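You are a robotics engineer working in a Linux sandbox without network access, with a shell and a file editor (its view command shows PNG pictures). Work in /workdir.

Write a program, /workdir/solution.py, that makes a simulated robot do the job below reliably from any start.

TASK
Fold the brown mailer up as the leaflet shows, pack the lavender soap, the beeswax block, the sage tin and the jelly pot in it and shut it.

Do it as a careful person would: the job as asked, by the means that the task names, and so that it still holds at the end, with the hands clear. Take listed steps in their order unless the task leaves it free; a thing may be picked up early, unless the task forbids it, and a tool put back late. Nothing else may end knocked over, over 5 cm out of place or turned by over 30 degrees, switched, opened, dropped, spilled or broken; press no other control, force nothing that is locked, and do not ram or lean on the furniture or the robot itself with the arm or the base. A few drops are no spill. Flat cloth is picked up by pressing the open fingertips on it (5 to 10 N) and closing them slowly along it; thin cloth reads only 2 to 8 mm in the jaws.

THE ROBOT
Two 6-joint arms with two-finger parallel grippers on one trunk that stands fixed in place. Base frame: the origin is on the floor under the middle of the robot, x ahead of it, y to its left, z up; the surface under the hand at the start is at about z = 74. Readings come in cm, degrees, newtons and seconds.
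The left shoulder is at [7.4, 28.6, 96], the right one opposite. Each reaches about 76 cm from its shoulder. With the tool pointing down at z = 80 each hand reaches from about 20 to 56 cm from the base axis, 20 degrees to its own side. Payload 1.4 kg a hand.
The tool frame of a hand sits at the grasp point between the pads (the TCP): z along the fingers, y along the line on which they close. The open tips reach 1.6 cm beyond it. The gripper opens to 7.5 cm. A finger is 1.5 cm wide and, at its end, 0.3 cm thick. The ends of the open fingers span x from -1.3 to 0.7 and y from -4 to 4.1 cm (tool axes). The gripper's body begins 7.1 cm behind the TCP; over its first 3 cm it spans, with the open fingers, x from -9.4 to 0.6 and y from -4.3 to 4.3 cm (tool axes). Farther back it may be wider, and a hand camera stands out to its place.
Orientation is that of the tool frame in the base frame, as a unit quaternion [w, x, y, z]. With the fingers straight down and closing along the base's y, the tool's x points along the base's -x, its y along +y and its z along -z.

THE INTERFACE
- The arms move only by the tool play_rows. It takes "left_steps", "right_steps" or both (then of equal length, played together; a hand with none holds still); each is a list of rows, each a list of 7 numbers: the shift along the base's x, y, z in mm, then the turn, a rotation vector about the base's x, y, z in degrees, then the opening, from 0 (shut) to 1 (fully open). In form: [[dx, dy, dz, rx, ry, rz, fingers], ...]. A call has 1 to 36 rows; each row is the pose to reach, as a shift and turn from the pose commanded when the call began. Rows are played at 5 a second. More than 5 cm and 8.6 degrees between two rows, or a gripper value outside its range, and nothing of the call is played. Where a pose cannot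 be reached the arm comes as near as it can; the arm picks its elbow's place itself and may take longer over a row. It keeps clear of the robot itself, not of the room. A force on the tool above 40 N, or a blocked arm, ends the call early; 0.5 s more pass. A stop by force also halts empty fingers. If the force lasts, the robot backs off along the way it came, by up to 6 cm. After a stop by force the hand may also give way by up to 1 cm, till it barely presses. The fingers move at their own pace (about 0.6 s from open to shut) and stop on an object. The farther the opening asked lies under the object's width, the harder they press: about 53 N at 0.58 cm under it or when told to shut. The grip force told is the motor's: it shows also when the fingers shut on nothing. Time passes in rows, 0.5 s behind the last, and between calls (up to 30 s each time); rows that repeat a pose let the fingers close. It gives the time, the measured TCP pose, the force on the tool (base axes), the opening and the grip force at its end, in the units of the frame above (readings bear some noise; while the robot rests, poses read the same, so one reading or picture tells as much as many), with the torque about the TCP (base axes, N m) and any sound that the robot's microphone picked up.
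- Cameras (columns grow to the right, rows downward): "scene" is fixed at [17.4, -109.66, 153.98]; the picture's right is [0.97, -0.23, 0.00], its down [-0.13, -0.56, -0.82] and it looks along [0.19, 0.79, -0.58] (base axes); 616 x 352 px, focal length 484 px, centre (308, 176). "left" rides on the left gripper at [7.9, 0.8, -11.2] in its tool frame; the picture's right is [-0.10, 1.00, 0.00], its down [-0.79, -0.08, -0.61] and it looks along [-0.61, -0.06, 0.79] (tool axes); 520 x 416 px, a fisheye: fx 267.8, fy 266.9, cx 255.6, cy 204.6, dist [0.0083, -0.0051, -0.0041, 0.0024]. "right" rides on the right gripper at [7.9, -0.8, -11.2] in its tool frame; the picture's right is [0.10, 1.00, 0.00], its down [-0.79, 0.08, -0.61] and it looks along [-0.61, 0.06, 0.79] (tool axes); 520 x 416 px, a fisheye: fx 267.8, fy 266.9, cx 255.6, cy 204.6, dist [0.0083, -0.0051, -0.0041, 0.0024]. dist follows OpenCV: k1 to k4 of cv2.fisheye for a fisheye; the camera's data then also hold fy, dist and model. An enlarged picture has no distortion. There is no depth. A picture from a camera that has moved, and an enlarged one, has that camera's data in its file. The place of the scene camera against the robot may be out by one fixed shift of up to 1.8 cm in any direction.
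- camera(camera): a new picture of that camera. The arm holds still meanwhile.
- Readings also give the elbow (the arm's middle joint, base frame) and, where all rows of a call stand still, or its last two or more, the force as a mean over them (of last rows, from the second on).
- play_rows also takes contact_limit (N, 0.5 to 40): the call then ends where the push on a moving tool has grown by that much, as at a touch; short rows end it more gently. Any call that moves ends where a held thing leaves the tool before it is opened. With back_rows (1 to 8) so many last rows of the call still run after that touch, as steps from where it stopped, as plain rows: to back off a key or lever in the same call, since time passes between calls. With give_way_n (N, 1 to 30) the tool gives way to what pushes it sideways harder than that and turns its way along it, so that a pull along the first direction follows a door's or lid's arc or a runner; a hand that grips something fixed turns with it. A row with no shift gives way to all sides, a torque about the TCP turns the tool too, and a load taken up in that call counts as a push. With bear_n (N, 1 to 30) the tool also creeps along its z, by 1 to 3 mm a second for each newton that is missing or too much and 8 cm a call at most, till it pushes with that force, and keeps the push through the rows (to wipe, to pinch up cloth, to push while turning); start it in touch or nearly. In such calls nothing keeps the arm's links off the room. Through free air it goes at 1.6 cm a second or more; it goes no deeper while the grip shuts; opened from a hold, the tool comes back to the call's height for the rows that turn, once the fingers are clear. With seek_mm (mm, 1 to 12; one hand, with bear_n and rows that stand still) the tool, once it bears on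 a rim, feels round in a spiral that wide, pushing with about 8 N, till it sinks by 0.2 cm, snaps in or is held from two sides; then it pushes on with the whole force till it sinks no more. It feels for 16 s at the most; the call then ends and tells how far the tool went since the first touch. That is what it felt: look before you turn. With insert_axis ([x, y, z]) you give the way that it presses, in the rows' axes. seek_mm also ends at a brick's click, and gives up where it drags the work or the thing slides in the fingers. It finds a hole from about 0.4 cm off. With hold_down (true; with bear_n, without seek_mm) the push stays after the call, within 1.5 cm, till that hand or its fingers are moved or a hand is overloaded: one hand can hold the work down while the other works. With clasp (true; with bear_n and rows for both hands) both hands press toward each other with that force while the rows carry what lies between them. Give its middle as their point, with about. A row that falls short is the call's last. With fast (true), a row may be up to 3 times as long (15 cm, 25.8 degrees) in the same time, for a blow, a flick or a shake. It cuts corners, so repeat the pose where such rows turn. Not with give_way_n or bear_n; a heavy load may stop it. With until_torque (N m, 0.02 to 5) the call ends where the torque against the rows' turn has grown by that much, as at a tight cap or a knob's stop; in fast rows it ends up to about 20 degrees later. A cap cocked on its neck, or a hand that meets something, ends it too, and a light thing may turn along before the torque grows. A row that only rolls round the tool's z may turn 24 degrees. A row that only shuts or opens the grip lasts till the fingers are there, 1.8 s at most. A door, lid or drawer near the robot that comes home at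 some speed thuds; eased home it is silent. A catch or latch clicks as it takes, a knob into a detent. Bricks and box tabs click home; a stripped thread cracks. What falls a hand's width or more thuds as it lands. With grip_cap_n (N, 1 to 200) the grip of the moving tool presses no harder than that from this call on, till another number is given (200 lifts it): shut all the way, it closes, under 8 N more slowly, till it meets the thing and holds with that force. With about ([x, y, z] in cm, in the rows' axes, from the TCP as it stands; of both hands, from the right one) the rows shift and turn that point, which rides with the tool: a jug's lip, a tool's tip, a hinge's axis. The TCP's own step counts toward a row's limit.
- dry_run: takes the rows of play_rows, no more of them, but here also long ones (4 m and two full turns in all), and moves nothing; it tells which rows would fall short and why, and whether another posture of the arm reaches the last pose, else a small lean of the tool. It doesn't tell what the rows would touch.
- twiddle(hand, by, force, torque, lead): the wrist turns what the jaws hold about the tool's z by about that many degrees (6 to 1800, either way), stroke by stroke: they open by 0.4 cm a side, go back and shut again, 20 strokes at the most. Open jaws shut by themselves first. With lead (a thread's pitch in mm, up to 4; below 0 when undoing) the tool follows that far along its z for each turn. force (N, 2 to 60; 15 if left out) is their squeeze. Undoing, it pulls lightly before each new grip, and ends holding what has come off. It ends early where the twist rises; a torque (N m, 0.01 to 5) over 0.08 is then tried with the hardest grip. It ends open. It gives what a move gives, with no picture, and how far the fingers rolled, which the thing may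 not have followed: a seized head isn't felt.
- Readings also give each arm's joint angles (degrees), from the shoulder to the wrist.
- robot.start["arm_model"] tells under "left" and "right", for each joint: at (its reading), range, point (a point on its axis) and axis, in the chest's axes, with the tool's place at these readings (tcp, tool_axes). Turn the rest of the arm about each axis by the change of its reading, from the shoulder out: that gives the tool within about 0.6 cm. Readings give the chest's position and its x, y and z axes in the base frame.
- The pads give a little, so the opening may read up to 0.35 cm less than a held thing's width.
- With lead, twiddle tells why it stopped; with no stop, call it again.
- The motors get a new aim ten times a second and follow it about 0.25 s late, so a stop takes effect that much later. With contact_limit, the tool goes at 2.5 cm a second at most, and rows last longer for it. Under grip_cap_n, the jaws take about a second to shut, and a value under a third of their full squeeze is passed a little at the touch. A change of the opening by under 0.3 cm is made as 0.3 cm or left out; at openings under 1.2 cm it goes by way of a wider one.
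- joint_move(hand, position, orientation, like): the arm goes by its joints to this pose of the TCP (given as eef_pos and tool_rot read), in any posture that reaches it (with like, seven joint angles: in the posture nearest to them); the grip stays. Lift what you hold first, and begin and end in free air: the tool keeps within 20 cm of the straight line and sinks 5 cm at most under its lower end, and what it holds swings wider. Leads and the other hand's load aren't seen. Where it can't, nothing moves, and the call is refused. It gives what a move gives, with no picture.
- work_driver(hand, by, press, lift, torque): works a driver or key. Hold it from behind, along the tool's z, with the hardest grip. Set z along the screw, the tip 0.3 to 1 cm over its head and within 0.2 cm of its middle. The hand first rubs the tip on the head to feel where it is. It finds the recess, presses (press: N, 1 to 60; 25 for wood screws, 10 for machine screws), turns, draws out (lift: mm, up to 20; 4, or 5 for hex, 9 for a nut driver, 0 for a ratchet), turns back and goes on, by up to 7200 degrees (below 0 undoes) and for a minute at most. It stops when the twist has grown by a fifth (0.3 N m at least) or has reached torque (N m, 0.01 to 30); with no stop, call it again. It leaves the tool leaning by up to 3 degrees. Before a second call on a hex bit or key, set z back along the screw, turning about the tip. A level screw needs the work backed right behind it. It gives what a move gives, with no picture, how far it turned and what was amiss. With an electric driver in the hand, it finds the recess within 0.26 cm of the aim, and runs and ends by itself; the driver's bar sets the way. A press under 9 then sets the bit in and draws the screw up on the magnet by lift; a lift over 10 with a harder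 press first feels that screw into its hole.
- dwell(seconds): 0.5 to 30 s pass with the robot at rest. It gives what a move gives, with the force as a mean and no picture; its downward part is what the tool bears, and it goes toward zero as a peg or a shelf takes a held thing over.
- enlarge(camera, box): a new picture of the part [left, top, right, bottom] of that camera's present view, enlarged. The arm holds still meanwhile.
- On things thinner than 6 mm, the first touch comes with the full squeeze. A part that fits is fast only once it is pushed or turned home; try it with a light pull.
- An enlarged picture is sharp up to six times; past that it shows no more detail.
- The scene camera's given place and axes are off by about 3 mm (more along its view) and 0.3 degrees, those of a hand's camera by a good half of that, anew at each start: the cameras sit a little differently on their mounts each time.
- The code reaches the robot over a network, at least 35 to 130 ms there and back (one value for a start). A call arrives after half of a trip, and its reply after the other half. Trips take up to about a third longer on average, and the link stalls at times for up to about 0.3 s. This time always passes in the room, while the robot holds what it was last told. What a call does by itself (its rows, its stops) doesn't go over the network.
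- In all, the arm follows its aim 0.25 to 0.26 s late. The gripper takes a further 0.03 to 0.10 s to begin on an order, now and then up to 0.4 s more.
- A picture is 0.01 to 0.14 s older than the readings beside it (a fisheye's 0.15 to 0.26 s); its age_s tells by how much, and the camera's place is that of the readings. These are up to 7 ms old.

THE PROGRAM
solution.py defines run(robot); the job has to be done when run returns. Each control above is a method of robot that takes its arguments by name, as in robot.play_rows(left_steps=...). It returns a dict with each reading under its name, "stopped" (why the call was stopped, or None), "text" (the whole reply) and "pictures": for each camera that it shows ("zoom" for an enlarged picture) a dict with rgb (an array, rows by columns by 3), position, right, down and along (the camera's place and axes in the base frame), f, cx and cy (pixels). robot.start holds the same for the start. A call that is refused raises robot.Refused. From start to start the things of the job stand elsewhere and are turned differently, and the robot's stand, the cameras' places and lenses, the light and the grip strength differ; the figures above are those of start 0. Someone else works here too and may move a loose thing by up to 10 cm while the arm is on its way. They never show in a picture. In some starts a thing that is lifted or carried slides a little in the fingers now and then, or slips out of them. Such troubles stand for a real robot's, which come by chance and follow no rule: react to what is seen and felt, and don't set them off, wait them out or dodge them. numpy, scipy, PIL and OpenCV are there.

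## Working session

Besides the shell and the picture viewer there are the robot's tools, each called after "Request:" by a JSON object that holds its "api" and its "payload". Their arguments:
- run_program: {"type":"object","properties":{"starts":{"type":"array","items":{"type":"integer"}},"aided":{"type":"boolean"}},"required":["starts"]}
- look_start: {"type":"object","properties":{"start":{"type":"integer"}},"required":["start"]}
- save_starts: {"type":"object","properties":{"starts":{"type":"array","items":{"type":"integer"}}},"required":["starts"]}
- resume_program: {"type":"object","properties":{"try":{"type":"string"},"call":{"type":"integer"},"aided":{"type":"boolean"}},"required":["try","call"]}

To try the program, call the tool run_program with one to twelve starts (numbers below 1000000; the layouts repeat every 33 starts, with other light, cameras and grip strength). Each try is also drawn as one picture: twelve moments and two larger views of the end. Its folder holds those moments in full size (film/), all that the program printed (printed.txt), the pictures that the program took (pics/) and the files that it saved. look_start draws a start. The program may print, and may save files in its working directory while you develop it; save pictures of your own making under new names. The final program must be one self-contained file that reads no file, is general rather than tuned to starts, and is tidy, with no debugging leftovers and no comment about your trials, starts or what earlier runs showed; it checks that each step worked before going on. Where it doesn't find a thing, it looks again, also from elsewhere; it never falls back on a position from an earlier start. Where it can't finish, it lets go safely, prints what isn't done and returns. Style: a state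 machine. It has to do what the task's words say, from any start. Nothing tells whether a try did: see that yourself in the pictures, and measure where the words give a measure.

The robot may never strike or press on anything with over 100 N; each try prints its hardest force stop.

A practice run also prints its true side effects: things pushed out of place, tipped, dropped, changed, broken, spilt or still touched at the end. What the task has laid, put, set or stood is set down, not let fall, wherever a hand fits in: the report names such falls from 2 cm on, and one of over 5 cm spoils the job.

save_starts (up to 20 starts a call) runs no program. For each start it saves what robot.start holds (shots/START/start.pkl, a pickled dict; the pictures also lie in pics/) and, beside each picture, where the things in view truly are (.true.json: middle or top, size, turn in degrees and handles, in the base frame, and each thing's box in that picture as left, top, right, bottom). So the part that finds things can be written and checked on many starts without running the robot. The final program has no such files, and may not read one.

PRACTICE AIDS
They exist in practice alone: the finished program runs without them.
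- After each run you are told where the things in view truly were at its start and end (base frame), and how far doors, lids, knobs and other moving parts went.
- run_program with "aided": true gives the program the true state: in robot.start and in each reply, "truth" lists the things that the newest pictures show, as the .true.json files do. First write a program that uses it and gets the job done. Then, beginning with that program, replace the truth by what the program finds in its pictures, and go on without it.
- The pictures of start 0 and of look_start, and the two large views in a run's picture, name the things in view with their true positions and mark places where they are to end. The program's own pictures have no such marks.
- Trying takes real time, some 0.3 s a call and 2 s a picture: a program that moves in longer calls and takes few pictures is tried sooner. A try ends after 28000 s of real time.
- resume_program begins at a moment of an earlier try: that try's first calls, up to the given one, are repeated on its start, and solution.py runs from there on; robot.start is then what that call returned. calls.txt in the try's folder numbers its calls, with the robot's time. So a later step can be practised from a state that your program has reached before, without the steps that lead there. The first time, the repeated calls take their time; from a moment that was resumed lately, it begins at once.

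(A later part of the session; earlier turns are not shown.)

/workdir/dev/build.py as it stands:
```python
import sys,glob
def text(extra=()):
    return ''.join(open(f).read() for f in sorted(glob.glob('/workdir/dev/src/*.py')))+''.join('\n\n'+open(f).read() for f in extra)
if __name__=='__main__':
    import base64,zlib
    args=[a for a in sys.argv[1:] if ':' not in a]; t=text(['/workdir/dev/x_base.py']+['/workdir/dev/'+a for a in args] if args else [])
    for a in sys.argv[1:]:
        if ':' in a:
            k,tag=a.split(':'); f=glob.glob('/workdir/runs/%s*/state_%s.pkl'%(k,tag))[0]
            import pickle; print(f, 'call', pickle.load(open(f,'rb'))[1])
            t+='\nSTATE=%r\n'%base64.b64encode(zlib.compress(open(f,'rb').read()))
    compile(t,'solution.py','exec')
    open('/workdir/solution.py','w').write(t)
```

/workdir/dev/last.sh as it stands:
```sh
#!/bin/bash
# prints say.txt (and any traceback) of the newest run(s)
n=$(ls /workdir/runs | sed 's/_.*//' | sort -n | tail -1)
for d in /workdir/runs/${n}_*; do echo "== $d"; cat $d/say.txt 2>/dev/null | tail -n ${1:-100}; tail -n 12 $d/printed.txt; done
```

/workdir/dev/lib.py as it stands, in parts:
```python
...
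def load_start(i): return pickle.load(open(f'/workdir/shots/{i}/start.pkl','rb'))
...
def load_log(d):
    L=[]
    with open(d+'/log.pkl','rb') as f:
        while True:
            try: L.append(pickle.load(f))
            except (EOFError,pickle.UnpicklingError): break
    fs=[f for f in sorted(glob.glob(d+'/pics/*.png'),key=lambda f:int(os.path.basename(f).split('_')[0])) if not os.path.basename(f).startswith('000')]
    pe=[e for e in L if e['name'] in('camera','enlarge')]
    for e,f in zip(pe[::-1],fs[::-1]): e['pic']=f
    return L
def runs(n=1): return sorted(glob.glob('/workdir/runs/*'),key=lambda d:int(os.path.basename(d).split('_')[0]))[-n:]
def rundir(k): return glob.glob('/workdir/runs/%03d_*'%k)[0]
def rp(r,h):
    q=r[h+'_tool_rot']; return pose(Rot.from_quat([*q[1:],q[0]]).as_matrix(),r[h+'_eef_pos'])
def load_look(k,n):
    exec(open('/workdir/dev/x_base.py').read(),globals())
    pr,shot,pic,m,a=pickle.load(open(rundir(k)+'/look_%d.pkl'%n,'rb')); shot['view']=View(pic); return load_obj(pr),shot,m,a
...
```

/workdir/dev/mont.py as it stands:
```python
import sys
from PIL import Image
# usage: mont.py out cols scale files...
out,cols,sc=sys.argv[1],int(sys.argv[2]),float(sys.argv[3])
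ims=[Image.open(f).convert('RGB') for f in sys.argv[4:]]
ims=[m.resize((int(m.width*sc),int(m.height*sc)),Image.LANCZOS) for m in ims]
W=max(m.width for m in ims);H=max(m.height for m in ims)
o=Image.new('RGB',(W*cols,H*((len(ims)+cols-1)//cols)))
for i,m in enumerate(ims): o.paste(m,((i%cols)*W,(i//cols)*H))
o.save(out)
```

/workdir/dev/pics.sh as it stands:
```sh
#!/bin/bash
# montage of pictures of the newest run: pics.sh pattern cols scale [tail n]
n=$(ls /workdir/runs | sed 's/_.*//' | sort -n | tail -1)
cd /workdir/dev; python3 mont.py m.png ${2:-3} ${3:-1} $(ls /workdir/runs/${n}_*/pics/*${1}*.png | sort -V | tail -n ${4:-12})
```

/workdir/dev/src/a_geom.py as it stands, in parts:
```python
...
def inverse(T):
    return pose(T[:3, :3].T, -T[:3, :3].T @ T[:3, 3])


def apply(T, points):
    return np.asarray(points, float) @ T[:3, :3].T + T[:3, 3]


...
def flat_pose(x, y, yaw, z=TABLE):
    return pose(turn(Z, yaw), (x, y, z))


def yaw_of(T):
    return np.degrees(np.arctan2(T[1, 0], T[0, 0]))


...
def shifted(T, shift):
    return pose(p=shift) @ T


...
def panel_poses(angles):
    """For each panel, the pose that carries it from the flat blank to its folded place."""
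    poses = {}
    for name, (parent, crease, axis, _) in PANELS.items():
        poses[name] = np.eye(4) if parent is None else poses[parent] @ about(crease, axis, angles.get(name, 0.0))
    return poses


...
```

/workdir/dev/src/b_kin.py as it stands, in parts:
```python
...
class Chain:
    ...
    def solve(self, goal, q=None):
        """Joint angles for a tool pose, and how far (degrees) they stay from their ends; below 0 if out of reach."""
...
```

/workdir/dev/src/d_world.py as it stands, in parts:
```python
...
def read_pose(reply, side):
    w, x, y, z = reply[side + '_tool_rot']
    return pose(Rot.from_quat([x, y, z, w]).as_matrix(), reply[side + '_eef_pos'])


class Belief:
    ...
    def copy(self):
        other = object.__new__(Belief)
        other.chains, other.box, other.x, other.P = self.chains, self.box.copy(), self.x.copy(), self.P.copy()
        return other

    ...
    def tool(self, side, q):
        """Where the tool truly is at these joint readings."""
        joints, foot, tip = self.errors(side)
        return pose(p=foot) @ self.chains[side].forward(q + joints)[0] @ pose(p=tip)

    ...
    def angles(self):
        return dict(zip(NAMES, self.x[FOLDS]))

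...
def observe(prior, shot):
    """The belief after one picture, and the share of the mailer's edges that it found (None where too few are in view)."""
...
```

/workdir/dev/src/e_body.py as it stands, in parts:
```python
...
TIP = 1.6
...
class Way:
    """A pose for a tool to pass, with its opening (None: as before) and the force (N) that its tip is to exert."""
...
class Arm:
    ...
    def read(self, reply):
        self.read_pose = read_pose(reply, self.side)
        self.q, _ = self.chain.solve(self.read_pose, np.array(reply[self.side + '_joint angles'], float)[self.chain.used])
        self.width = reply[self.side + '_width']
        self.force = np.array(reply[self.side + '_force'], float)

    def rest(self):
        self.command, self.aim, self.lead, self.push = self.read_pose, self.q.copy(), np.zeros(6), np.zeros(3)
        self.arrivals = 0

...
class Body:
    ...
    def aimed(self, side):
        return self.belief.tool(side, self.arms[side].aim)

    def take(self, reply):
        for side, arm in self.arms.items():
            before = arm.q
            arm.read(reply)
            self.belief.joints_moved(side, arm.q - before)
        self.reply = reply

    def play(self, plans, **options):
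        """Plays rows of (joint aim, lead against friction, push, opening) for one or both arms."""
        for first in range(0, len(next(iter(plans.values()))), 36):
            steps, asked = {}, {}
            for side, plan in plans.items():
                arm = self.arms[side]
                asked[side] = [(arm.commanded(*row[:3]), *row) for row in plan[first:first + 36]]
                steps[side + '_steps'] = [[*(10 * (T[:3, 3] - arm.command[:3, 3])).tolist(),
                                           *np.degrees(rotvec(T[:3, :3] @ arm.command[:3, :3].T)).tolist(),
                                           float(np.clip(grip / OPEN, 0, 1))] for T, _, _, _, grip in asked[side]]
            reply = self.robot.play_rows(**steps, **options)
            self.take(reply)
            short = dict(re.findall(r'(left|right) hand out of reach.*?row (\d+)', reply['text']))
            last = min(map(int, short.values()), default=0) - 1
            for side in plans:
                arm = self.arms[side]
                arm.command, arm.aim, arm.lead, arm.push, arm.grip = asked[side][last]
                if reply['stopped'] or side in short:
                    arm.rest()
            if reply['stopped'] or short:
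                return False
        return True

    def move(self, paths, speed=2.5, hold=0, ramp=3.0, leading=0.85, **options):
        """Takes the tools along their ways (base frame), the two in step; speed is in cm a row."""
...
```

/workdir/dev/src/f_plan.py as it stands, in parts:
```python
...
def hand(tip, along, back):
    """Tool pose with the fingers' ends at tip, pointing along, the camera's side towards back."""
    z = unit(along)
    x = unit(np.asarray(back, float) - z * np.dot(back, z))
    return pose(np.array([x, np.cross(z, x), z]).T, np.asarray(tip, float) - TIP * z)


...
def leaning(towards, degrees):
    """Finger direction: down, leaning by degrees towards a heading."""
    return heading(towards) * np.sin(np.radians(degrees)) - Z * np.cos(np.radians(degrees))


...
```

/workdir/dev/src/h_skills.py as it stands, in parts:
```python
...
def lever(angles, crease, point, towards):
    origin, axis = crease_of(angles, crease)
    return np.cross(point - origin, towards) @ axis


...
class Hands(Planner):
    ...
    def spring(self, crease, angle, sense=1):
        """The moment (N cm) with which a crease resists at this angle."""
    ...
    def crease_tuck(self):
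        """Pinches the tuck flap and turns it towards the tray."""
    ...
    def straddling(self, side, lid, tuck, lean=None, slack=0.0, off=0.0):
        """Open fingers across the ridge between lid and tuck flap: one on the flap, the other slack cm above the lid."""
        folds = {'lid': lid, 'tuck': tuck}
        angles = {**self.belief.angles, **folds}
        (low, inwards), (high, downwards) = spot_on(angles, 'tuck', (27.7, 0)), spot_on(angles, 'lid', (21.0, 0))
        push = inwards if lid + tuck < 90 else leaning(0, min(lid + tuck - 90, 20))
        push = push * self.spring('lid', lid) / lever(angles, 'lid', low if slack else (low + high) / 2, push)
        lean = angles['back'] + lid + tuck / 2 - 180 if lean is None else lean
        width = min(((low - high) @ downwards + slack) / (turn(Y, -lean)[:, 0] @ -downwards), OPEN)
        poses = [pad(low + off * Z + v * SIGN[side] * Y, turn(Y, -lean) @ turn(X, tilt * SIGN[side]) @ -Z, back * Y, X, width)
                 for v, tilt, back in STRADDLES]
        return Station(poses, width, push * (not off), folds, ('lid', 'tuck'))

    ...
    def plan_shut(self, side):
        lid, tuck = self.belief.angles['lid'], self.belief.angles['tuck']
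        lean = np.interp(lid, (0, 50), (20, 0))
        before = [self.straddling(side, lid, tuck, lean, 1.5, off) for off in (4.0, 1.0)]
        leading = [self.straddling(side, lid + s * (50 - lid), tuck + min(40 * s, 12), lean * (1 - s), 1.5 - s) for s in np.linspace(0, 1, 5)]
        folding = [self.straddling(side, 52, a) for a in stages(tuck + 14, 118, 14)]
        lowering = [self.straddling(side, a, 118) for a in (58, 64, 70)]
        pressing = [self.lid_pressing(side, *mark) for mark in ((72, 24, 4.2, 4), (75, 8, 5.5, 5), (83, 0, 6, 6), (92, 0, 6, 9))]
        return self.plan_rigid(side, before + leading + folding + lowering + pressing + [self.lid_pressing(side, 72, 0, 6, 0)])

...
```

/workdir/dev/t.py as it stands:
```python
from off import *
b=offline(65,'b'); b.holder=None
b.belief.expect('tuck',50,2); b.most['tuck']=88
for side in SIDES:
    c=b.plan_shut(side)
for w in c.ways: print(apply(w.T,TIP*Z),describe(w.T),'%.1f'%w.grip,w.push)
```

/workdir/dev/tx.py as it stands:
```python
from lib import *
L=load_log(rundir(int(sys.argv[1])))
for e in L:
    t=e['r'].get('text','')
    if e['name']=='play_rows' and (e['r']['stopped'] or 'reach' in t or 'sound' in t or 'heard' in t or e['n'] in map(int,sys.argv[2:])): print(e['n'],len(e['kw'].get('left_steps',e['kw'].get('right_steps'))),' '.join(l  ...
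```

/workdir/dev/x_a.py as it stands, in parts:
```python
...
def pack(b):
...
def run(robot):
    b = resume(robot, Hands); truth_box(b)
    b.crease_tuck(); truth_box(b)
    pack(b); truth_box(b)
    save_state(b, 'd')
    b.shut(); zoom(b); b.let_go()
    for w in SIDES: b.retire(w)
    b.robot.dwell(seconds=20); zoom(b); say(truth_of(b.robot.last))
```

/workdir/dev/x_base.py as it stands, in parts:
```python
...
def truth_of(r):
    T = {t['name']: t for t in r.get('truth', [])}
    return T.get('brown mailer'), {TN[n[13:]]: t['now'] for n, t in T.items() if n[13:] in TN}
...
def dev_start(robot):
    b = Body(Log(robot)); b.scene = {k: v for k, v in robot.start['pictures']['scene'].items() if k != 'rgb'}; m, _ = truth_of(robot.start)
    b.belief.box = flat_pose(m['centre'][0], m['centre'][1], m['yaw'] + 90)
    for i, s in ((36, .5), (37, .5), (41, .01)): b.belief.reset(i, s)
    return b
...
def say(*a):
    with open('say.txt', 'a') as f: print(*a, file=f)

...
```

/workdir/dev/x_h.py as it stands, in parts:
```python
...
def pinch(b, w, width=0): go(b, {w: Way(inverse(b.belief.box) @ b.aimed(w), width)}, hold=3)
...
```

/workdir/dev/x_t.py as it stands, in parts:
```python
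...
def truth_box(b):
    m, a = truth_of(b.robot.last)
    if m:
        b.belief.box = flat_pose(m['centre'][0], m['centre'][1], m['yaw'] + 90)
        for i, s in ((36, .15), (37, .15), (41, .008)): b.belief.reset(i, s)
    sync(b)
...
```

Request:
{"api": "resume_program", "payload": {"try": "065_start15", "call": 540, "aided": true}}

```text
start 15: the program ran to its end; ended at 1438 s after 147 calls; force stops 0; side effects: lavender soap was let fall 2 cm into its place; sage tin was let fall 3 cm into its place; picture: runs/068_start15/film.png
truly, at the start (base frame, cm): brown mailer middle [34.4, 0.3, 74.1], turned -90.0 degrees; lavender soap middle [55.4, -23.8, 75.2], turned -66.0 degrees; brown mailer inside top [34.8, 0.3, 74.3], turned -90.0 degrees; beeswax block middle [42.8, 37.0, 75.0], turned -31.0 degrees; sage tin middle [64.9, 20.8, 75.2], turned 13.0 degrees; jelly pot middle [63.5, -21.9, 75.9], turned -15.0 degrees; brown mailer left outer wall middle [34.3, 13.3, 74.1], turned to 0.0 degrees (shut 90.0, open 0.0); brown mailer right outer wall middle [34.5, -12.7, 74.1], turned to 0.0 degrees (shut 90.0, open 0.0); brown mailer left wall top middle [34.3, 16.8, 74.1], turned to 0.0 degrees (shut 90.0, open 0.0); brown mailer left front ear middle [25.2, 12.5, 74.1], turned to -0.0 degrees (shut 90.0, open 0.0); brown mailer right wall top middle [34.5, -16.1, 74.1], turned to 0.0 degrees (shut 90.0, open 0.0); brown mailer right front ear middle [25.3, -12.0, 74.1], turned to -0.0 degrees (shut 90.0, open 0.0); brown mailer left inner wall middle [34.3, 20.3, 74.1], turned to 0.0 degrees (shut 90.0, open 0.0); brown mailer right inner wall middle [34.6, -19.6, 74.1], turned to 0.0 degrees (shut 90.0, open 0.0); brown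 mailer right back ear middle [43.7, -11.8, 74.1], turned to 0.0 degrees (shut 90.0, open 0.0); brown mailer front wall middle [25.1, 0.3, 74.1], turned to 0.0 degrees (shut 90.0, open 0.0)
truly, at the end (base frame, cm): brown mailer middle [49.1, 1.4, 74.1], turned -93.0 degrees; lavender soap middle [46.4, -3.9, 75.5], turned -3.0 degrees; brown mailer inside top [49.5, 1.4, 74.3], turned -93.0 degrees; beeswax block middle [47.2, 0.9, 75.3], turned 2.0 degrees; sage tin middle [38.4, 4.5, 76.4], turned -84.0 degrees; jelly pot middle [46.4, 5.9, 76.2], turned -75.0 degrees; brown mailer left lid wing middle [49.1, 9.8, 81.9], turned to 97.1 degrees (shut 90.0, open 0.0); brown mailer left wall top middle [49.5, 10.9, 80.5], turned to 86.3 degrees (shut 90.0, open 0.0); brown mailer tuck flap middle [42.3, 1.7, 87.1], turned to 34.0 degrees (shut 90.0, open 0.0); brown mailer right lid wing middle [48.4, -6.9, 81.9], turned to 98.3 degrees (shut 90.0, open 0.0); brown mailer right wall top middle [48.6, -8.1, 80.5], turned to 85.7 degrees (shut 90.0, open 0.0); brown mailer left outer wall middle [49.6, 11.2, 77.3], turned to 89.6 degrees (shut 90.0, open 0.0); brown mailer left inner wall middle [49.5, 10.5, 77.4], turned to 93.0 degrees (shut 90.0, open 0.0); brown mailer right outer wall middle [48.6, -8.4, 77.3], turned to 89.6 degrees (shut 90.0, open 0.0); brown mailer right inner wall middle [48.7, -7.7, 77.4], turned to 93.7 degrees (shut 90.0, open 0.0); brown mailer front wall middle [43.0, 1.7, 77.3], turned to 90.9 degrees (shut 90.0, open 0.0)
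truly, parts that move: brown mailer left outer wall turns from 90 (shut) to 0 (open) degrees: 0 at the start, -1.1 to 90.4 on the way, 89.6 at the end; brown mailer right outer wall turns from 90 (shut) to 0 (open) degrees: 0 at the start, -0.1 to 90.5 on the way, 89.6 at the end; brown mailer left wall top turns from 90 (shut) to 0 (open) degrees: 0 at the start, 0 to 92.1 on the way, 86.3 at the end; brown mailer left front ear turns from 90 (shut) to 0 (open) degrees: -0 at the start, -27.8 to 159.1 on the way, 89.5 at the end; brown mailer right wall top turns from 90 (shut) to 0 (open) degrees: 0 at the start, 0 to 95.9 on the way, 85.7 at the end; brown mailer right front ear turns from 90 (shut) to 0 (open) degrees: -0 at the start, -27.8 to 156.2 on the way, 89.5 at the end; brown mailer left inner wall turns from 90 (shut) to 0 (open) degrees: 0 at the start, 0 to 106.7 on the way, 93 at the end; brown mailer right inner wall turns from 90 (shut) to 0 (open) degrees: 0 at the start, 0 to 106.8 on the way, 93.7 at the end
```

```bash
cd /workdir/dev; ./last.sh 200 | grep -v -E '^#[0-9]+ (hold|let_go|take_up|set_down|grip<take|withdraw|twist|TRAVEL)|look' | cut -c1-150; ./pics.sh zoom 2 0.9 4
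```

```text
== /workdir/runs/068_start15
   plan plan_twist<plan_tuck<c r 0.5 0s (0 50 c-90) (49 61 c-47) [ 6.3 -7.2 23.5]
   plan plan_hold<crease_tuck< l 0.4 1s (0 -20 c-121) (0 -20 c-121) [-1.   8.9  6.8]
#558 grip<seize<crease_tuck r[6.7 -3.9 20.2] lag[0.2 0.2 0.5] F[-2 0 0] w0.2 | 
#562 grip<release<crease_tu r[5.1 -3.8 19.5] lag[-0. 0. 0.4] F[0 0 -2] w2.0 | 
jelly pot 43.773626696020486 right 45
#586 grip<set_down<pack r[3.7 4.8 2.5] lag[-0.1 -0.1 -0.3] F[0 0 1] w5.0 | POT [2.7 5.  2.2] t0
sage tin 1.7216397138477895 left 35
#611 grip<set_down<pack l[-1.1 2.8 3.9] lag[-2.1 1.9 -2.2] F[1 0 3] w5.6 | BOX 50.7 -0.2 0 t0 TIN [-1.   4.1  2.4] t90 POT [7.6 2.6 2.3] t0
lavender soap 2.808380936135402 right 45
#636 grip<set_down<pack r[2.9 -4.2 3.8] lag[-2. -0.8 -2.2] F[1 0 5] w5.1 | BOX 48.4 1.3 2 t0 SOAP [ 1.6 -4.6  1.5] t0
beeswax block 3.8334506006168168 left 35
#655 grip<set_down<pack l[1.4 -0.6 2.5] lag[-0.7 0.4 -1.] F[1 1 3] w3.9 | BLOCK [ 0.7 -0.2  1.3] t0
STATE d at call 657
   plan plan_shut<<genexpr><sh l 0.3 0s (20 -10 c86) (0 -10 c90) [ 5.8  1.5 25.4]
   plan plan_shut<<genexpr><sh r inf 0s (20 0 c90) (0 0 c90) [ 5.8  0.  25.4]
   plan plan_shut<shut<run<<mo l 0.7 0s (20 -10 c86) (0 -10 c90) [ 6.1  1.5 25.4]
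#664 shut<run<<module> l[6.4 1.4 22.] lag[0. -0.1 0.7] F[4 -3 2] w4.2 | tuck 48
#665 shut<run l[6.5 1.3 21.4] lag[-0.3 0.1 0.1] F[3 -4 2] w4.2 | 
#666 shut<run l[2.8 1.3 19.4] lag[0. 0.2 0.6] F[4 -4 4] w4.2 | tuck 65 lid 13 back 91
#667 shut<run l[0.2 1.3 17.5] lag[-0.1 0.2 0.6] F[4 -3 4] w4.2 | tuck 68 lid 26
#668 shut<run l[-1.9 1.4 15.2] lag[-0.1 0.1 0.6] F[2 -3 3] w4.5 | lid 40
#669 shut<run l[-2.9 1.4 13.3] lag[-0.4 0.1 -0.1] F[0 0 3] w5.2 | tuck 64 lid 49
#670 shut<run l[-3.2 1.4 11.9] lag[-0. 0.1 0.4] F[-4 2 1] w5.8 | lid 54
#671 shut<run l[-3.5 1.9 10.7] lag[0.4 -0.4 1.2] F[3 -3 2] w5.5 | BOX 46.6 1.2 2 t0 tuck 54 lid 64 POT [-2.2  4.7  2.2] t0
#672 shut<run l[-3.6 2. 10.4] lag[0.7 -0.5 1.2] F[2 -3 2] w5.0 | BOX 46.9 1.3 1 t0 tuck 56 lid 66 SOAP [-2.  -4.8  1.5] t0 BLOCK [-1.1 -0.1  1.3] t0 P
#673 shut<run l[-3.5 2.2 9.9] lag[1. -0.7 1.5] F[2 -1 2] w4.3 | BOX 47.4 1.4 0 t0 lid 69 SOAP [-1.6 -4.8  1.5] t0 BLOCK [-0.7 -0.   1.3] t0 POT [-1.4 
#674 shut<run l[-3.3 2.4 9.5] lag[1.2 -0.9 1.8] F[1 -2 0] w3.8 | BOX 47.9 1.4 -1 t0 tuck 58 lid 72 SOAP [-1.2 -4.7  1.5] t0 BLOCK [-0.2  0.1  1.3] t0 
#675 shut<run l[-3.4 2.3 8.8] lag[0.8 -0.8 1.6] F[1 -3 1] w3.8 | lid 76
#676 shut<run l[-3.5 2.3 8.5] lag[0.5 -0.8 1.] F[1 -1 2] w3.8 | BOX 48.4 1.4 -2 t0 tuck 52 lid 78 SOAP [-0.9 -4.7  1.5] t0 BLOCK [0.2 0.  1.3] t0 POT 
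#677 shut<run l[-3.3 2.2 8.2] lag[0.1 -0.7 0.3] F[-2 -2 4] w3.8 | BOX 49.1 1.3 -2 t0 tuck 41 lid 81 SOAP [-0.2 -4.8  1.5] t0 BLOCK [ 0.8 -0.1  1.3] t0
#678 shut<run l[-4.2 2. 7.7] lag[0.4 -0.5 0.8] F[-2 2 1] w4.1 | tuck 47 lid 79
#679 shut<run l[-4.8 1.9 7.8] lag[0.1 -0.4 0.7] F[-2 2 1] w5.5 | tuck 44
#680 shut<run l[-5.1 2. 7.3] lag[-0.2 -0.5 0.4] F[-2 2 3] w5.9 | tuck 27 lid 85 TIN [-8.   4.1  2.5] t97
#681 shut<run l[-5.1 1.8 6.6] lag[-0.2 -0.3 -0.2] F[0 0 14] w5.9 | tuck 18 lid 88 TIN [-8.2  4.1  2.6] t100
#683 shut<run l[-4.7 1.6 9.] lag[-0.2 -0.1 0.3] F[0 0 0] w5.9 | tuck 31 lid 77 TIN [-7.8  4.1  2.4] t88
({'name': 'brown mailer', 'centre': [49.1, 1.4, 74.1], 'size': [19.6, 12.3, 0.3], 'yaw': -93.0, 'tilt': 0, 'foot_top_z': [74.0, 74.3]}, {'wingL': 97.1
```

```bash
cd /workdir/dev; cat > t2.py <<'EOF'
from off import *
k=int(sys.argv[1]); side=sys.argv[2]; n0=int(sys.argv[3]); n1=int(sys.argv[4])
L=load_log(rundir(k)); ls=sorted(int(re.findall(r'look_(\d+)',f)[0]) for f in glob.glob(rundir(k)+'/look_*.pkl'))
pr,shot,m0,a=load_look(k,[n for n in ls if n<=n0][-1]); B,_=observe(pr,shot); ch=B.chains[side]
print(B.box[:3,3],yaw_of(B.box),m0)
A={}
for e in L:
    m,a=truth_of(e['r']); A.update(a)
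    if n0<=e['n']<=n1 and side+'_eef_pos' in e['r']:
        r=e['r']; q,_=ch.solve(read_pose(r,side),np.array(r[side+'_joint angles'],float)[ch.used])
        box=flat_pose(*(B.box[:2,3]+np.subtract(m['centre'][:2],m0['centre'][:2])),yaw_of(B.box)+m['yaw']-m0['yaw'])
        T=inverse(box)@B.tool(side,q); w=r[side+'_width']; tips=apply(T,[(0,w/2,TIP),(0,-w/2,TIP)]); tips=tips[np.argsort(tips[:,0])]
        P=panel_poses(A); lo=apply(inverse(P['tuck']),tips[0]); hi=apply(inverse(P['lid']),tips[1])
        print(e['n'],m['centre'][:2],'lid %.0f tuck %.0f'%(A['lid'],A['tuck']),'low d %.1f gap %.2f'%(lo[0]-24.38,-lo[2]),'high a %.1f gap %.2f'%(24.38-hi[0],-hi[2]),r[side+'_force'],r[side+'_grip_force'])
EOF
python3 t2.py 68 left 664 675; python3 t2.py 67 right 583 589
```

```text
[46.4  0.8 74. ] 2.8295854931531954 {'name': 'brown mailer', 'centre': [46.2, 1.0, 74.1], 'size': [19.6, 12.3, 0.3], 'yaw': -87.0, 'tilt': 0, 'foot_top_z': [74.0, 74.3]}
664 [46.2, 1.0] lid 0 tuck 48 low d 3.3 gap 0.50 high a -4.1 gap 1.77 [3.8, -3.3, 1.7] 0.1
665 [46.2, 1.0] lid 0 tuck 49 low d 2.8 gap 0.17 high a -3.4 gap 1.95 [3.4, -4.1, 2.1] 0.1
666 [46.2, 1.0] lid 13 tuck 65 low d 2.7 gap -0.04 high a -1.1 gap 1.62 [3.7, -3.8, 4.3] 0.1
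667 [46.2, 1.0] lid 26 tuck 68 low d 2.7 gap 0.05 high a 0.2 gap 1.35 [3.5, -3.3, 3.6] 0.2
668 [46.2, 1.0] lid 40 tuck 67 low d 2.7 gap 0.18 high a 1.4 gap 1.03 [2.3, -3.0, 2.7] 0.1
669 [46.2, 1.0] lid 49 tuck 64 low d 2.9 gap 0.13 high a 2.5 gap 0.64 [-0.1, -0.1, 3.1] 0.1
670 [46.2, 1.0] lid 54 tuck 64 low d 3.0 gap 0.21 high a 3.6 gap -0.01 [-4.4, 2.4, 1.4] 0.7
671 [46.6, 1.2] lid 64 tuck 54 low d 2.4 gap 0.35 high a 3.4 gap 0.22 [2.6, -3.1, 2.2] 1.1
672 [46.9, 1.3] lid 66 tuck 56 low d 2.4 gap 0.37 high a 2.8 gap 0.26 [2.2, -2.8, 1.9] 0.8
673 [47.4, 1.4] lid 69 tuck 58 low d 2.4 gap 0.33 high a 2.1 gap 0.14 [2.5, -1.2, 2.1] 0.3
674 [47.9, 1.4] lid 72 tuck 58 low d 2.4 gap 0.25 high a 1.6 gap 0.08 [1.2, -2.3, 0.5] 0.6
675 [48.1, 1.4] lid 76 tuck 58 low d 2.5 gap 0.36 high a 1.4 gap 0.16 [1.2, -2.7, 1.1] 0.5
[44.1  0.1 74. ] 7.217002313003753 {'name': 'brown mailer', 'centre': [44.1, 0.4, 74.2], 'size': [19.6, 12.3, 0.3], 'yaw': -83.0, 'tilt': 0, 'foot_top_z': [74.0, 74.3]}
583 [44.1, 0.4] lid 45 tuck 53 low d 3.0 gap 1.66 high a -0.1 gap 2.14 [-0.5, 0.5, 0.9] 0.0
584 [44.0, 0.4] lid 45 tuck 53 low d 2.9 gap 0.08 high a 1.2 gap 1.33 [-0.5, 0.1, 0.1] 0.0
585 [44.0, 0.4] lid 46 tuck 64 low d 2.8 gap -0.05 high a 2.1 gap 1.17 [-2.3, -0.8, 2.7] 1.4
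586 [44.1, 0.4] lid 48 tuck 81 low d 2.6 gap -0.09 high a 3.4 gap 1.55 [-2.6, 0.7, 3.3] 1.1
587 [46.0, 1.6] lid 56 tuck 74 low d 2.5 gap -0.04 high a 3.5 gap 1.52 [-4.5, -1.8, 1.5] 1.4
588 [46.2, 1.8] lid 61 tuck 78 low d 2.3 gap -0.06 high a 3.7 gap 1.11 [-0.2, 1.4, 0.8] 2.0
589 [47.2, 2.8] lid 61 tuck 66 low d 2.2 gap 0.10 high a 1.3 gap 0.69 [0.5, 1.5, 1.0] 0.2
```

```bash
cd /workdir
cd dev; python3 - <<'EOF'
p='src/h_skills.py'; s=open(p).read()
old=s[s.index("        push = inwards if lid + tuck < 90"):s.index("        lean = angles['back'] + lid + tuck / 2")]
new='''        levers = np.array([[lever(angles, crease, low, axis) for axis in (X, Z)] for crease in folds])
        push = np.linalg.solve(levers, [self.spring(crease, angle) for crease, angle in folds.items()]) @ (X, Z)
        if not slack:
            push = leaning(0, 28) * min(self.spring('lid', lid) / lever(angles, 'lid', (low + high) / 2, leaning(0, 28)), 8)
'''
s=s.replace(old,new)
old=s[s.index("        lean = np.interp(lid, (0, 50), (20, 0))"):s.index("        pressing = [")]
new='''        lean = np.interp(lid, (0, 35), (20, 4))
        before = [self.straddling(side, lid, tuck, lean, 1.5, off) for off in (4.0, 1.0)]
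        folding = [self.straddling(side, lid + s ** 0.7 * (34 - lid), tuck + s * (118 - tuck), lean + s * (3 - lean), min(1.5, 5.5 - 5 * s))
                   for s in np.linspace(0, 1, 7)]
        lowering = [self.straddling(side, a, 118) for a in (35, 43, 51, 58, 64, 70)]
'''
s=s.replace(old,new).replace("before + leading + folding","before + folding").replace("(27.7, 0)","(27.9, 0)")
open(p,'w').write(s)
s=open('x_a.py').read()
s=s.replace("""    b.crease_tuck(); truth_box(b)
    pack(b); truth_box(b)
""","""    pack(b); truth_box(b)
    b.crease_tuck(); truth_box(b)
""")
open('x_a.py','w').write(s)
EOF
python3 t.py; python3 build.py x_t.py x_a.py 065:b
```

```text
   plan plan_shut<<module> l 0.2 0s (19 -10 c86) (0 -10 c90) [ 5.8  1.5 25.5]
   plan plan_shut<<module> r 0.2 0s (19 10 c-86) (0 10 c-90) [ 5.8 -1.5 25.5]
[ 5.8 -1.5 25.5] (19 10 c-86) 4.5 [-0.  0. -0.]
[ 5.8 -1.5 22.5] (19 10 c-86) 4.5 [-0.  0. -0.]
[ 5.8 -1.5 21.5] (19 10 c-86) 4.5 [-0.1  0.  -0.2]
[ 3.3 -1.5 20.2] (16 10 c-87) 4.7 [-0.8  0.  -2.2]
[ 2.  -1.5 18.8] (14 10 c-87) 5.0 [ 0.2  0.  -4.5]
[ 1.2 -1.5 17.4] (11 10 c-88) 5.2 [ 1.9  0.  -6.4]
[ 0.8 -1.5 16. ] (8 10 c-88) 5.4 [ 3.   0.  -6.8]
[ 0.5 -1.5 14.7] (5 10 c-88) 5.3 [ 3.6  0.  -6.8]
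[ 0.1 -1.5 13.5] (3 10 c-89) 4.4 [ 4.4  0.  -7. ]
[-0.3 -1.5 13.4] (3 10 c-89) 3.9 [ 3.8  0.  -7.1]
[-1.2 -1.5 12.4] (11 10 c-88) 3.9 [ 3.5  0.  -6.6]
[-1.9 -1.5 11.3] (19 10 c-86) 3.9 [ 2.6  0.  -5. ]
[-2.5 -1.5 10.3] (25 11 c-85) 3.9 [ 2.2  0.  -4.2]
[-2.8 -1.5  9.3] (32 11 c-84) 3.9 [ 2.   0.  -3.7]
[-3.1 -1.5  8.4] (38 12 c-83) 3.9 [ 1.8  0.  -3.3]
[-3.7 -1.5  8.5] (24 10 c-85) 4.2 [-0. -0. -4.]
[-4.7 -1.5  8.5] (7 10 c-88) 5.5 [-0. -0. -5.]
[-5.2 -1.5  7.7] (0 10 c-90) 6.0 [-0. -0. -6.]
[-5.3 -1.5  6.4] (0 10 c-90) 6.0 [-0. -0. -9.]
[-4.8 -1.5  9.3] (0 10 c-90) 6.0 [0. 0. 0.]
/workdir/runs/065_start15/state_b.pkl call 540
```

Request:
{"api": "resume_program", "payload": {"try": "065_start15", "call": 540, "aided": true}}

```text
start 15: the program crashed; ended at 1366 s after 125 calls; force stops 1, the hardest at 47 N; side effects: gift box back is still touched; picture: runs/069_start15/film.png
truly, at the start (base frame, cm): brown mailer middle [34.4, 0.3, 74.1], turned -90.0 degrees; lavender soap middle [55.4, -23.8, 75.2], turned -66.0 degrees; brown mailer inside top [34.8, 0.3, 74.3], turned -90.0 degrees; beeswax block middle [42.8, 37.0, 75.0], turned -31.0 degrees; sage tin middle [64.9, 20.8, 75.2], turned 13.0 degrees; jelly pot middle [63.5, -21.9, 75.9], turned -15.0 degrees; brown mailer left outer wall middle [34.3, 13.3, 74.1], turned to 0.0 degrees (shut 90.0, open 0.0); brown mailer right outer wall middle [34.5, -12.7, 74.1], turned to 0.0 degrees (shut 90.0, open 0.0); brown mailer left wall top middle [34.3, 16.8, 74.1], turned to 0.0 degrees (shut 90.0, open 0.0); brown mailer left front ear middle [25.2, 12.5, 74.1], turned to -0.0 degrees (shut 90.0, open 0.0); brown mailer right wall top middle [34.5, -16.1, 74.1], turned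 to 0.0 degrees (shut 90.0, open 0.0); brown mailer right front ear middle [25.3, -12.0, 74.1], turned to -0.0 degrees (shut 90.0, open 0.0); brown mailer left inner wall middle [34.3, 20.3, 74.1], turned to 0.0 degrees (shut 90.0, open 0.0); brown mailer right inner wall middle [34.6, -19.6, 74.1], turned to 0.0 degrees (shut 90.0, open 0.0); brown mailer right back ear middle [43.7, -11.8, 74.1], turned to 0.0 degrees (shut 90.0, open 0.0); brown mailer front wall middle [25.1, 0.3, 74.1], turned to 0.0 degrees (shut 90.0, open 0.0)
truly, at the end (base frame, cm): brown mailer middle [46.2, 0.3, 74.2], turned -101.0 degrees; lavender soap middle [46.2, -5.6, 75.5], turned -10.0 degrees; brown mailer inside top [46.6, 0.2, 74.3], turned -101.0 degrees; beeswax block middle [46.8, -0.4, 75.9], turned -19.0 degrees; sage tin middle [47.6, 3.0, 75.5], turned 127.0 degrees; jelly pot middle [50.8, 6.2, 76.2], turned -75.0 degrees; brown mailer right lid wing middle [45.0, -8.0, 83.7], turned to 98.5 degrees (shut 90.0, open 0.0); brown mailer right wall top middle [44.4, -9.1, 80.5], turned to 86.7 degrees (shut 90.0, open 0.0); brown mailer right front ear middle [41.1, -8.5, 77.2], turned to 89.5 degrees (shut 90.0, open 0.0); brown mailer right inner wall middle [44.5, -8.7, 77.4], turned to 92.6 degrees (shut 90.0, open 0.0); brown mailer right outer wall middle [44.4, -9.4, 77.3], turned to 89.6 degrees (shut 90.0, open 0.0); brown mailer back wall middle [52.1, -0.8, 77.3], turned to 91.1 degrees (shut 90.0, open 0.0); brown mailer lid middle [48.3, -0.1, 85.1], turned to 38.4 degrees (shut 90.0, open 0.0); brown mailer tuck flap middle [42.8, 0.9, 91.8], turned to 1.2 degrees (shut 90.0, open 0.0); brown mailer front wall middle [40.1, 1.4, 77.3], turned to 89.5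 degrees (shut 90.0, open 0.0); brown mailer left inner wall middle [47.8, 9.3, 77.4], turned to 93.1 degrees (shut 90.0, open 0.0)
truly, parts that move: brown mailer left outer wall turns from 90 (shut) to 0 (open) degrees: 0 at the start, 0 to 89.6 on the way, 89.6 at the end; brown mailer right outer wall turns from 90 (shut) to 0 (open) degrees: 0 at the start, 0 to 90 on the way, 89.6 at the end; brown mailer left wall top turns from 90 (shut) to 0 (open) degrees: 0 at the start, 0 to 86.5 on the way, 86.3 at the end; brown mailer left front ear turns from 90 (shut) to 0 (open) degrees: -0 at the start, -0 to 89.5 on the way, 89.5 at the end; brown mailer right wall top turns from 90 (shut) to 0 (open) degrees: 0 at the start, 0 to 86.8 on the way, 86.7 at the end; brown mailer right front ear turns from 90 (shut) to 0 (open) degrees: -0 at the start, -0 to 89.5 on the way, 89.5 at the end; brown mailer left inner wall turns from 90 (shut) to 0 (open) degrees: 0 at the start, 0 to 93.1 on the way, 93.1 at the end; brown mailer right inner wall turns from 90 (shut) to 0 (open) degrees: 0 at the start, 0 to 93.6 on the way, 92.6 at the end
Traceback (most recent call last):
  File "solution.py", line 1802, in run
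    b.shut(); zoom(b); b.let_go()
    ~~~~~~^^
  File "solution.py", line 1603, in shut
    self.shove(side, [way], speed=0.6)
    ~~~~~~~~~~^^^^^^^^^^^^^^^^^^^^^^^^
  File "solution.py", line 1357, in shove
    raise Trouble(f'the {side} hand was stopped')
<run_path>.Trouble: the left hand was stopped
```

```bash
cd /workdir/dev; ./last.sh 200 | grep -v -E '^#[0-9]+ (hold|let_go|take_up|set_down|grip<take|withdraw|twist|TRAVEL)|look' | cut -c1-140; ./pics.sh zoom 2 0.9 4
```

```text
== /workdir/runs/069_start15
jelly pot 1.6430674817031652 right 45
#560 grip<set_down<pack r[3.7 4.9 2.5] lag[-0.1 -0.2 -0.3] F[-1 0 1] w5.0 | POT [2.6 5.2 2.2] t0
sage tin 1.6926699494691753 left 35
#586 grip<set_down<pack l[-1.1 3.2 4.5] lag[-2.1 1.5 -2.8] F[0 2 10] w5.5 | lid -6 TIN [ 0.1 -0.2  2.8] t88
lavender soap 21.981338519764417 right 35
#610 grip<set_down<pack r[1.1 -5. 2.1] lag[-0.3 -0. -0.6] F[0 0 1] w5.1 | SOAP [ 0.4 -5.   1.5] t0 TIN [-0.3  1.7  2.7] t88
beeswax block 3.749223140801006 left 35
#631 grip<set_down<pack l[1.6 -2.1 3.8] lag[0. 0. 0.] F[0 0 -1] w3.9 | BLOCK [ 0.3 -1.8  3.3] t29 left hand out of reach, approached as far 
   plan plan_twist<plan_tuck<c l 0.4 0s (-2 -30 c91) (47 -40 c66) [ 6.9  6.4 24.1]
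   plan plan_hold<crease_tuck< r 0.4 1s (10 17 c140) (10 17 c140) [-3.  -9.2  6.7]
#651 grip<seize<crease_tuck l[6.7 5.3 17.8] lag[0.4 -1.3 2.5] F[3 0 2] w0.2 | tuck -2
#655 grip<release<crease_tu l[4.7 5.4 17.3] lag[0.8 -1.2 2.3] F[0 -1 -1] w2.0 | lid 32 back 91
STATE d at call 656
   plan plan_shut<<genexpr><sh l 1.8 0s (6 -10 c88) (0 -10 c90) [-1.   1.5 23.8]
   plan plan_shut<<genexpr><sh r inf 0s (6 0 c90) (0 0 c90) [-1.   0.  23.8]
   plan plan_shut<shut<run<<mo l 1.6 0s (6 -10 c88) (0 -10 c90) [-1.1  1.5 23.8]
#663 shut<run<<module> l[-1.6 2.4 18.7] lag[0.6 -0.9 2.2] F[4 -4 2] w1.7 | lid 37
#665 shut<run l[14.1 7.9 0.4] lag[0. 0. 0.] F[0 1 5] w1.7 | stopped in row 5 (left hand): the force on the tool passed its limit at 47 N (th
  File "<frozen runpy>", line 88, in _run_code
  File "solution.py", line 1802, in run
    b.shut(); zoom(b); b.let_go()
    ~~~~~~^^
  File "solution.py", line 1603, in shut
    self.shove(side, [way], speed=0.6)
    ~~~~~~~~~~^^^^^^^^^^^^^^^^^^^^^^^^
  File "solution.py", line 1357, in shove
    raise Trouble(f'the {side} hand was stopped')
<run_path>.Trouble: the left hand was stopped
```

```bash
cd /workdir/dev; ./last.sh 200 | grep -E '^#(57[0-9]|58[0-9]|62[0-9]|63[0-9]|64[0-9]|65[0-2]) ' | cut -c1-150; python3 tx.py 69 | cut -c1-400; python3 - <<'EOF'
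from lib import *
L=load_log(rundir(69))
for e in L:
    if 'left_eef_pos' in e['r'] and 640<=e['n']<=663: print(e['n'],e['r']['left_joint angles'],e['r']['left_force'],e['r']['left_elbow'],e['r']['right_elbow'])
print(load_start(15)['arm_model']['left']['range'])
EOF
```

```text
#572 grip<take_up<pack l[23.3 18.3 1.1] lag[-0.1 0.1 -0.2] F[-1 1 1] w4.8 | 
#573 take_up<pack<run l[23. 18.3 2.9] lag[0.2 0. 1.] F[0 0 -2] w4.8 | TIN [22.5 18.6  2.9] t1
#574 TRAVEL right True LEAFLET [37.7  2.6 13.3] t0
#576 TRAVEL left True TIN [-3.4  5.   9.2] t17
#581 set_down<pack<run l[-1.7 3.7 4.6] lag[-1.3 1. -1.7] F[-1 2 4] w4.8 | TIN [-1.7  4.1  5. ] t21
#585 set_down<pack<run l[-1.4 3.4 4.4] lag[-1.8 1.3 -2.7] F[-3 2 10] w4.8 | lid -2 TIN [-1.3  3.8  4.8] t22
#586 grip<set_down<pack l[-1.1 3.2 4.5] lag[-2.1 1.5 -2.8] F[0 2 10] w5.5 | lid -6 TIN [ 0.1 -0.2  2.8] t88
#587 set_down<pack<run l[-2.8 4.6 9.2] lag[-0.4 0.1 -0.2] F[0 0 -2] w5.6 | BOX 43.1 0.6 5 t0 lid -2 TIN [-0.3  0.   2.8] t88 POT [1.9 5.4 2.2] t0
#620 take_up<pack<run l[3.3 36.6 3.9] lag[-0.5 -0.2 -0.1] F[1 -1 -1] w3.1 | BLOCK [ 2.8 37.   3.9] t0
#623 TRAVEL left True BLOCK [-0.3  0.2  8.3] t5
#626 set_down<pack<run l[3.1 -2.5 6.4] lag[-2.5 2.6 -4.1] F[0 -1 9] w3.1 | BLOCK [ 2.1 -2.2  6.5] t12 TIN [1.1 0.3 2.8] t97
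#630 set_down<pack<run l[1.5 -1.9 3.5] lag[-0.7 1.8 -2.3] F[-3 0 8] w3.2 | BLOCK [ 0.2 -1.8  3.6] t8 TIN [0.4 2.2 1.5] t180 POT [2.5 6.4 2.2] t0
#631 grip<set_down<pack l[1.6 -2.1 3.8] lag[0. 0. 0.] F[0 0 -1] w3.9 | BLOCK [ 0.3 -1.8  3.3] t29 left hand out of reach, approached as far as the arm
#632 set_down<pack<run l[0.1 2.1 4.9] lag[0.7 -2.2 3.6] F[1 -1 -2] w3.9 | BLOCK [0.3 0.1 1.9] t90 TIN [0.5 3.6 1.5] t180 POT [3.  7.3 2.2] t0
#637 hold<crease_tuck r[-2.7 -9.3 7.5] lag[-0.3 0.2 -0.2] F[0 -2 0] w0.0 | 
#640 hold<crease_tuck r[-2.9 -9.2 6.8] lag[-0.2 0. -0.3] F[-1 -1 3] w0.0 | 
#641 hold<crease_tuck r[-3.2 -9.5 6.4] lag[0.3 0.3 0.3] F[1 2 12] w0.0 | 
#647 twist<seize<crease_tuc l[6.8 5.5 18.8] lag[0.3 -1.4 1.4] F[0 0 2] w3.0 | 
#651 grip<seize<crease_tuck l[6.7 5.3 17.8] lag[0.4 -1.3 2.5] F[3 0 2] w0.2 | tuck -2
#652 twist<crease_tuck<run l[4.3 4.5 12.2] lag[2.4 -0.4 6.4] F[-4 1 0] w0.3 | BOX 48.1 -1.1 -18 t0 tuck 10 lid 63 SOAP [ 3.5 -8.2  1.5] t0 BLOCK [ 5.1
631 4 left hand out of reach, approached as far as the arm can: row 1 (row 1: the arm can't take that pose from this posture; short by 0.0 cm and 6.0 degrees)
665 5 stops so far: 1, the hardest at 47 N stopped in row 5 (left hand): the force on the tool passed its limit at 47 N (the readings are from after the stop); the commanded pose is now the measured one
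640 [-17.1, -15.1, 0.0, 127.6, 51.4, 63.4, -41.9] [2.3, 0.4, 0.4] [1.31, 28.59, 121.49] [19.69, -24.7, 119.11]
641 [-17.1, -15.1, 0.0, 127.6, 51.4, 63.4, -41.9] [2.0, -0.1, 0.8] [1.31, 28.59, 121.49] [19.81, -24.7, 119.09]
642 [20.3, 36.3, 0.0, 57.2, 70.3, 61.3, -61.3] [-4.3, 1.4, -2.1] [22.5, 23.89, 117.3] [19.81, -24.7, 119.09]
643 [20.6, 39.4, 0.0, 53.0, 72.8, 61.4, -60.9] [-3.3, 2.1, -1.7] [23.49, 23.4, 116.39] [19.81, -24.7, 119.09]
644 [20.8, 39.4, 0.0, 52.9, 73.3, 61.7, -59.4] [-4.1, 2.1, -2.7] [23.51, 23.29, 116.41] [19.81, -24.7, 119.09]
645 [20.8, 39.4, 0.0, 52.7, 73.5, 61.7, -60.4] [-2.0, 0.2, 0.5] [23.51, 23.29, 116.41] [19.81, -24.7, 119.09]
647 [23.0, 40.1, 0.0, 58.3, 64.3, 61.7, -58.4] [0.3, 0.1, 1.6] [23.49, 22.62, 116.2] [19.81, -24.7, 119.09]
648 [23.3, 41.9, 0.0, 57.8, 64.9, 61.7, -57.5] [-3.7, 1.7, -1.0] [23.98, 22.2, 115.71] [19.81, -24.7, 119.09]
649 [23.3, 41.8, 0.0, 57.8, 65.0, 61.6, -57.5] [-4.0, 1.5, -0.7] [23.98, 22.2, 115.71] [19.81, -24.7, 119.09]
650 [23.3, 41.8, 0.0, 57.8, 65.0, 61.6, -57.5] [-2.7, 1.6, -0.5] [23.98, 22.2, 115.71] [19.81, -24.7, 119.09]
651 [23.3, 41.8, 0.0, 57.7, 64.6, 62.0, -57.9] [2.8, 0.0, 2.1] [24.0, 22.3, 115.71] [19.81, -24.7, 119.09]
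652 [41.1, 28.0, 0.0, 146.8, -70.2, 98.4, -80.2] [-4.0, 1.1, 0.0] [16.9, 20.5, 119.32] [19.81, -24.7, 119.09]
653 [41.1, 28.2, 0.0, 146.9, -70.5, 98.6, -80.6] [-2.9, -0.1, 0.8] [16.9, 20.5, 119.32] [19.81, -24.7, 119.09]
654 [37.3, 9.3, 0.0, 128.2, -10.3, 90.5, -67.8] [0.6, -4.4, -0.9] [11.01, 26.21, 122.1] [19.89, -24.59, 119.11]
655 [35.9, 7.1, 0.0, 127.3, -10.8, 90.0, -62.9] [0.4, -0.6, -0.9] [10.31, 26.9, 122.18] [19.79, -24.61, 119.09]
656 [36.2, -4.9, 0.0, 131.5, -5.6, 90.4, -62.7] [1.3, -2.1, 0.8] [5.81, 30.08, 122.3] [19.79, -24.61, 119.09]
657 [36.2, -4.9, 0.0, 131.5, -5.2, 90.4, -62.7] [2.3, -0.8, 0.0] [5.81, 30.08, 122.3] [18.6, -25.0, 119.71]
658 [38.4, 39.5, 0.0, 49.9, 75.4, 83.3, -60.9] [-3.9, 3.0, -1.1] [20.7, 18.29, 116.38] [18.59, -25.0, 119.8]
659 [39.0, 42.4, 0.0, 46.0, 77.8, 83.4, -60.8] [-3.3, 2.4, -1.2] [21.4, 17.61, 115.5] [18.59, -25.0, 119.8]
660 [39.0, 42.7, 0.0, 45.0, 78.7, 83.5, -60.3] [-3.6, 3.2, -1.6] [21.51, 17.49, 115.41] [18.59, -25.0, 119.8]
661 [39.0, 43.0, 0.0, 44.5, 79.1, 83.9, -60.8] [-2.8, 2.0, -1.4] [21.5, 17.38, 115.32] [18.59, -25.0, 119.8]
663 [38.9, 40.9, 0.0, 55.7, 70.3, 84.0, -62.1] [3.8, -3.6, 2.0] [21.0, 17.9, 116.01] [18.59, -25.0, 119.8]
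[[-148.0, 173.0], [-88.0, 118.0], [0.0, 0.0], [2.0, 175.0], [-88.0, 88.0], [2.0, 178.0], [-118.0, 118.0]]
```

```bash
cd /workdir/dev; python3 - <<'EOF'
from lib import *
import collections
C=collections.Counter()
for d in glob.glob('/workdir/runs/*'):
    if not os.path.exists(d+'/log.pkl'): continue
    for e in load_log(d):
        if e['name']=='joint_move': print(d,e['n'],e['kw'],e['r']['text'][:200])
        if e['name']!='play_rows': continue
        for l in e['r'].get('text','').split('\n'):
            if not re.match(r'(left|right)_|chest|time:',l): C[re.sub(r'left|right','S',re.sub(r'-?\d+(\.\d+)?','#',l))[:330]]+=1
for k,v in C.most_common(40): print(v,k)
EOF
```

```text
2693 S joints allow a turn about the tool's z of: [#, #]
62 stops so far: #, the hardest at # N
17 S hand out of reach, approached as far as the arm can: row # (row #: the arm would meet the other arm; short by # cm and # degrees)
8 S hand out of reach, approached as far as the arm can: row # (row #: the arm would meet the robot's body; short by # cm and # degrees)
6 stopped in row # (S hand): the force on the tool passed its limit at # N (the readings are from after the stop); the commanded pose is now the measured one
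4 heard: click, click
4 the S forearm leant on something, up to # N
2 stops so far: #
1 S hand out of reach, approached as far as the arm can: row # (row #: the arm can't take that pose from this posture; short by # cm and # degrees)
1 stopped in row # (S hand): the arm was blocked (hand on the other arm); the commanded pose is now the measured one
1 stopped in row # (S hand): the held thing S the tool; the commanded pose is now the measured one
```

```bash
cd /workdir/dev; cat > x_j.py <<'EOF'
def run(robot):
    b = dev_start(robot); Arm.arrived = lambda s: None
    def jm(side):
        r = b.robot.last; a = b.arms[side]
        try:
            t = r['time']; r = b.robot.joint_move(hand=side, position=r[side + '_eef_pos'], orientation=r[side + '_tool_rot'], like=r[side + '_joint angles'])
            a.rest(); b.take(r); say('JM', r['time'] - t, r[side + '_eef_pos'], a.command[:3, 3], r['text'].split('\n')[-1][:150])
        except robot.Refused as e: say('REFUSED', e)
    def test(side):
        a = b.arms[side]; q = a.aim.copy(); d = []
        for s in (1, -1):
            for Q in (q + s * 3, q): b.play({side: [(Q, np.zeros(6), np.zeros(3), 7.5)] * 3})
            d.append(a.q - q)
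        say(side, d, (d[0] + d[1]) / 2)
    test('left'); jm('left'); test('left')
    jm('right'); test('right')
    a = b.arms['left']
    r = b.robot.play_rows(left_steps=[[30 * i, 10 * i, 0, 0, 0, 0, 1] for i in range(1, 14)]); b.take(r); a.rest(); say(r['text'].split('\n')[-1][:200])
    b.move({'left': shifted(b.aimed('left'), (-10, 0, 0))}); test('left'); jm('left'); test('left')
    b.move({'left': hand((35, 30, 75), -Z, -X)}); b.move({'left': Way(hand((35, 30, 73.5), -Z, -X), 0, -12 * Z)}); say(a.force); jm('left'); say(a.force)
EOF
python3 build.py x_j.py
```

```text
(no output)
```

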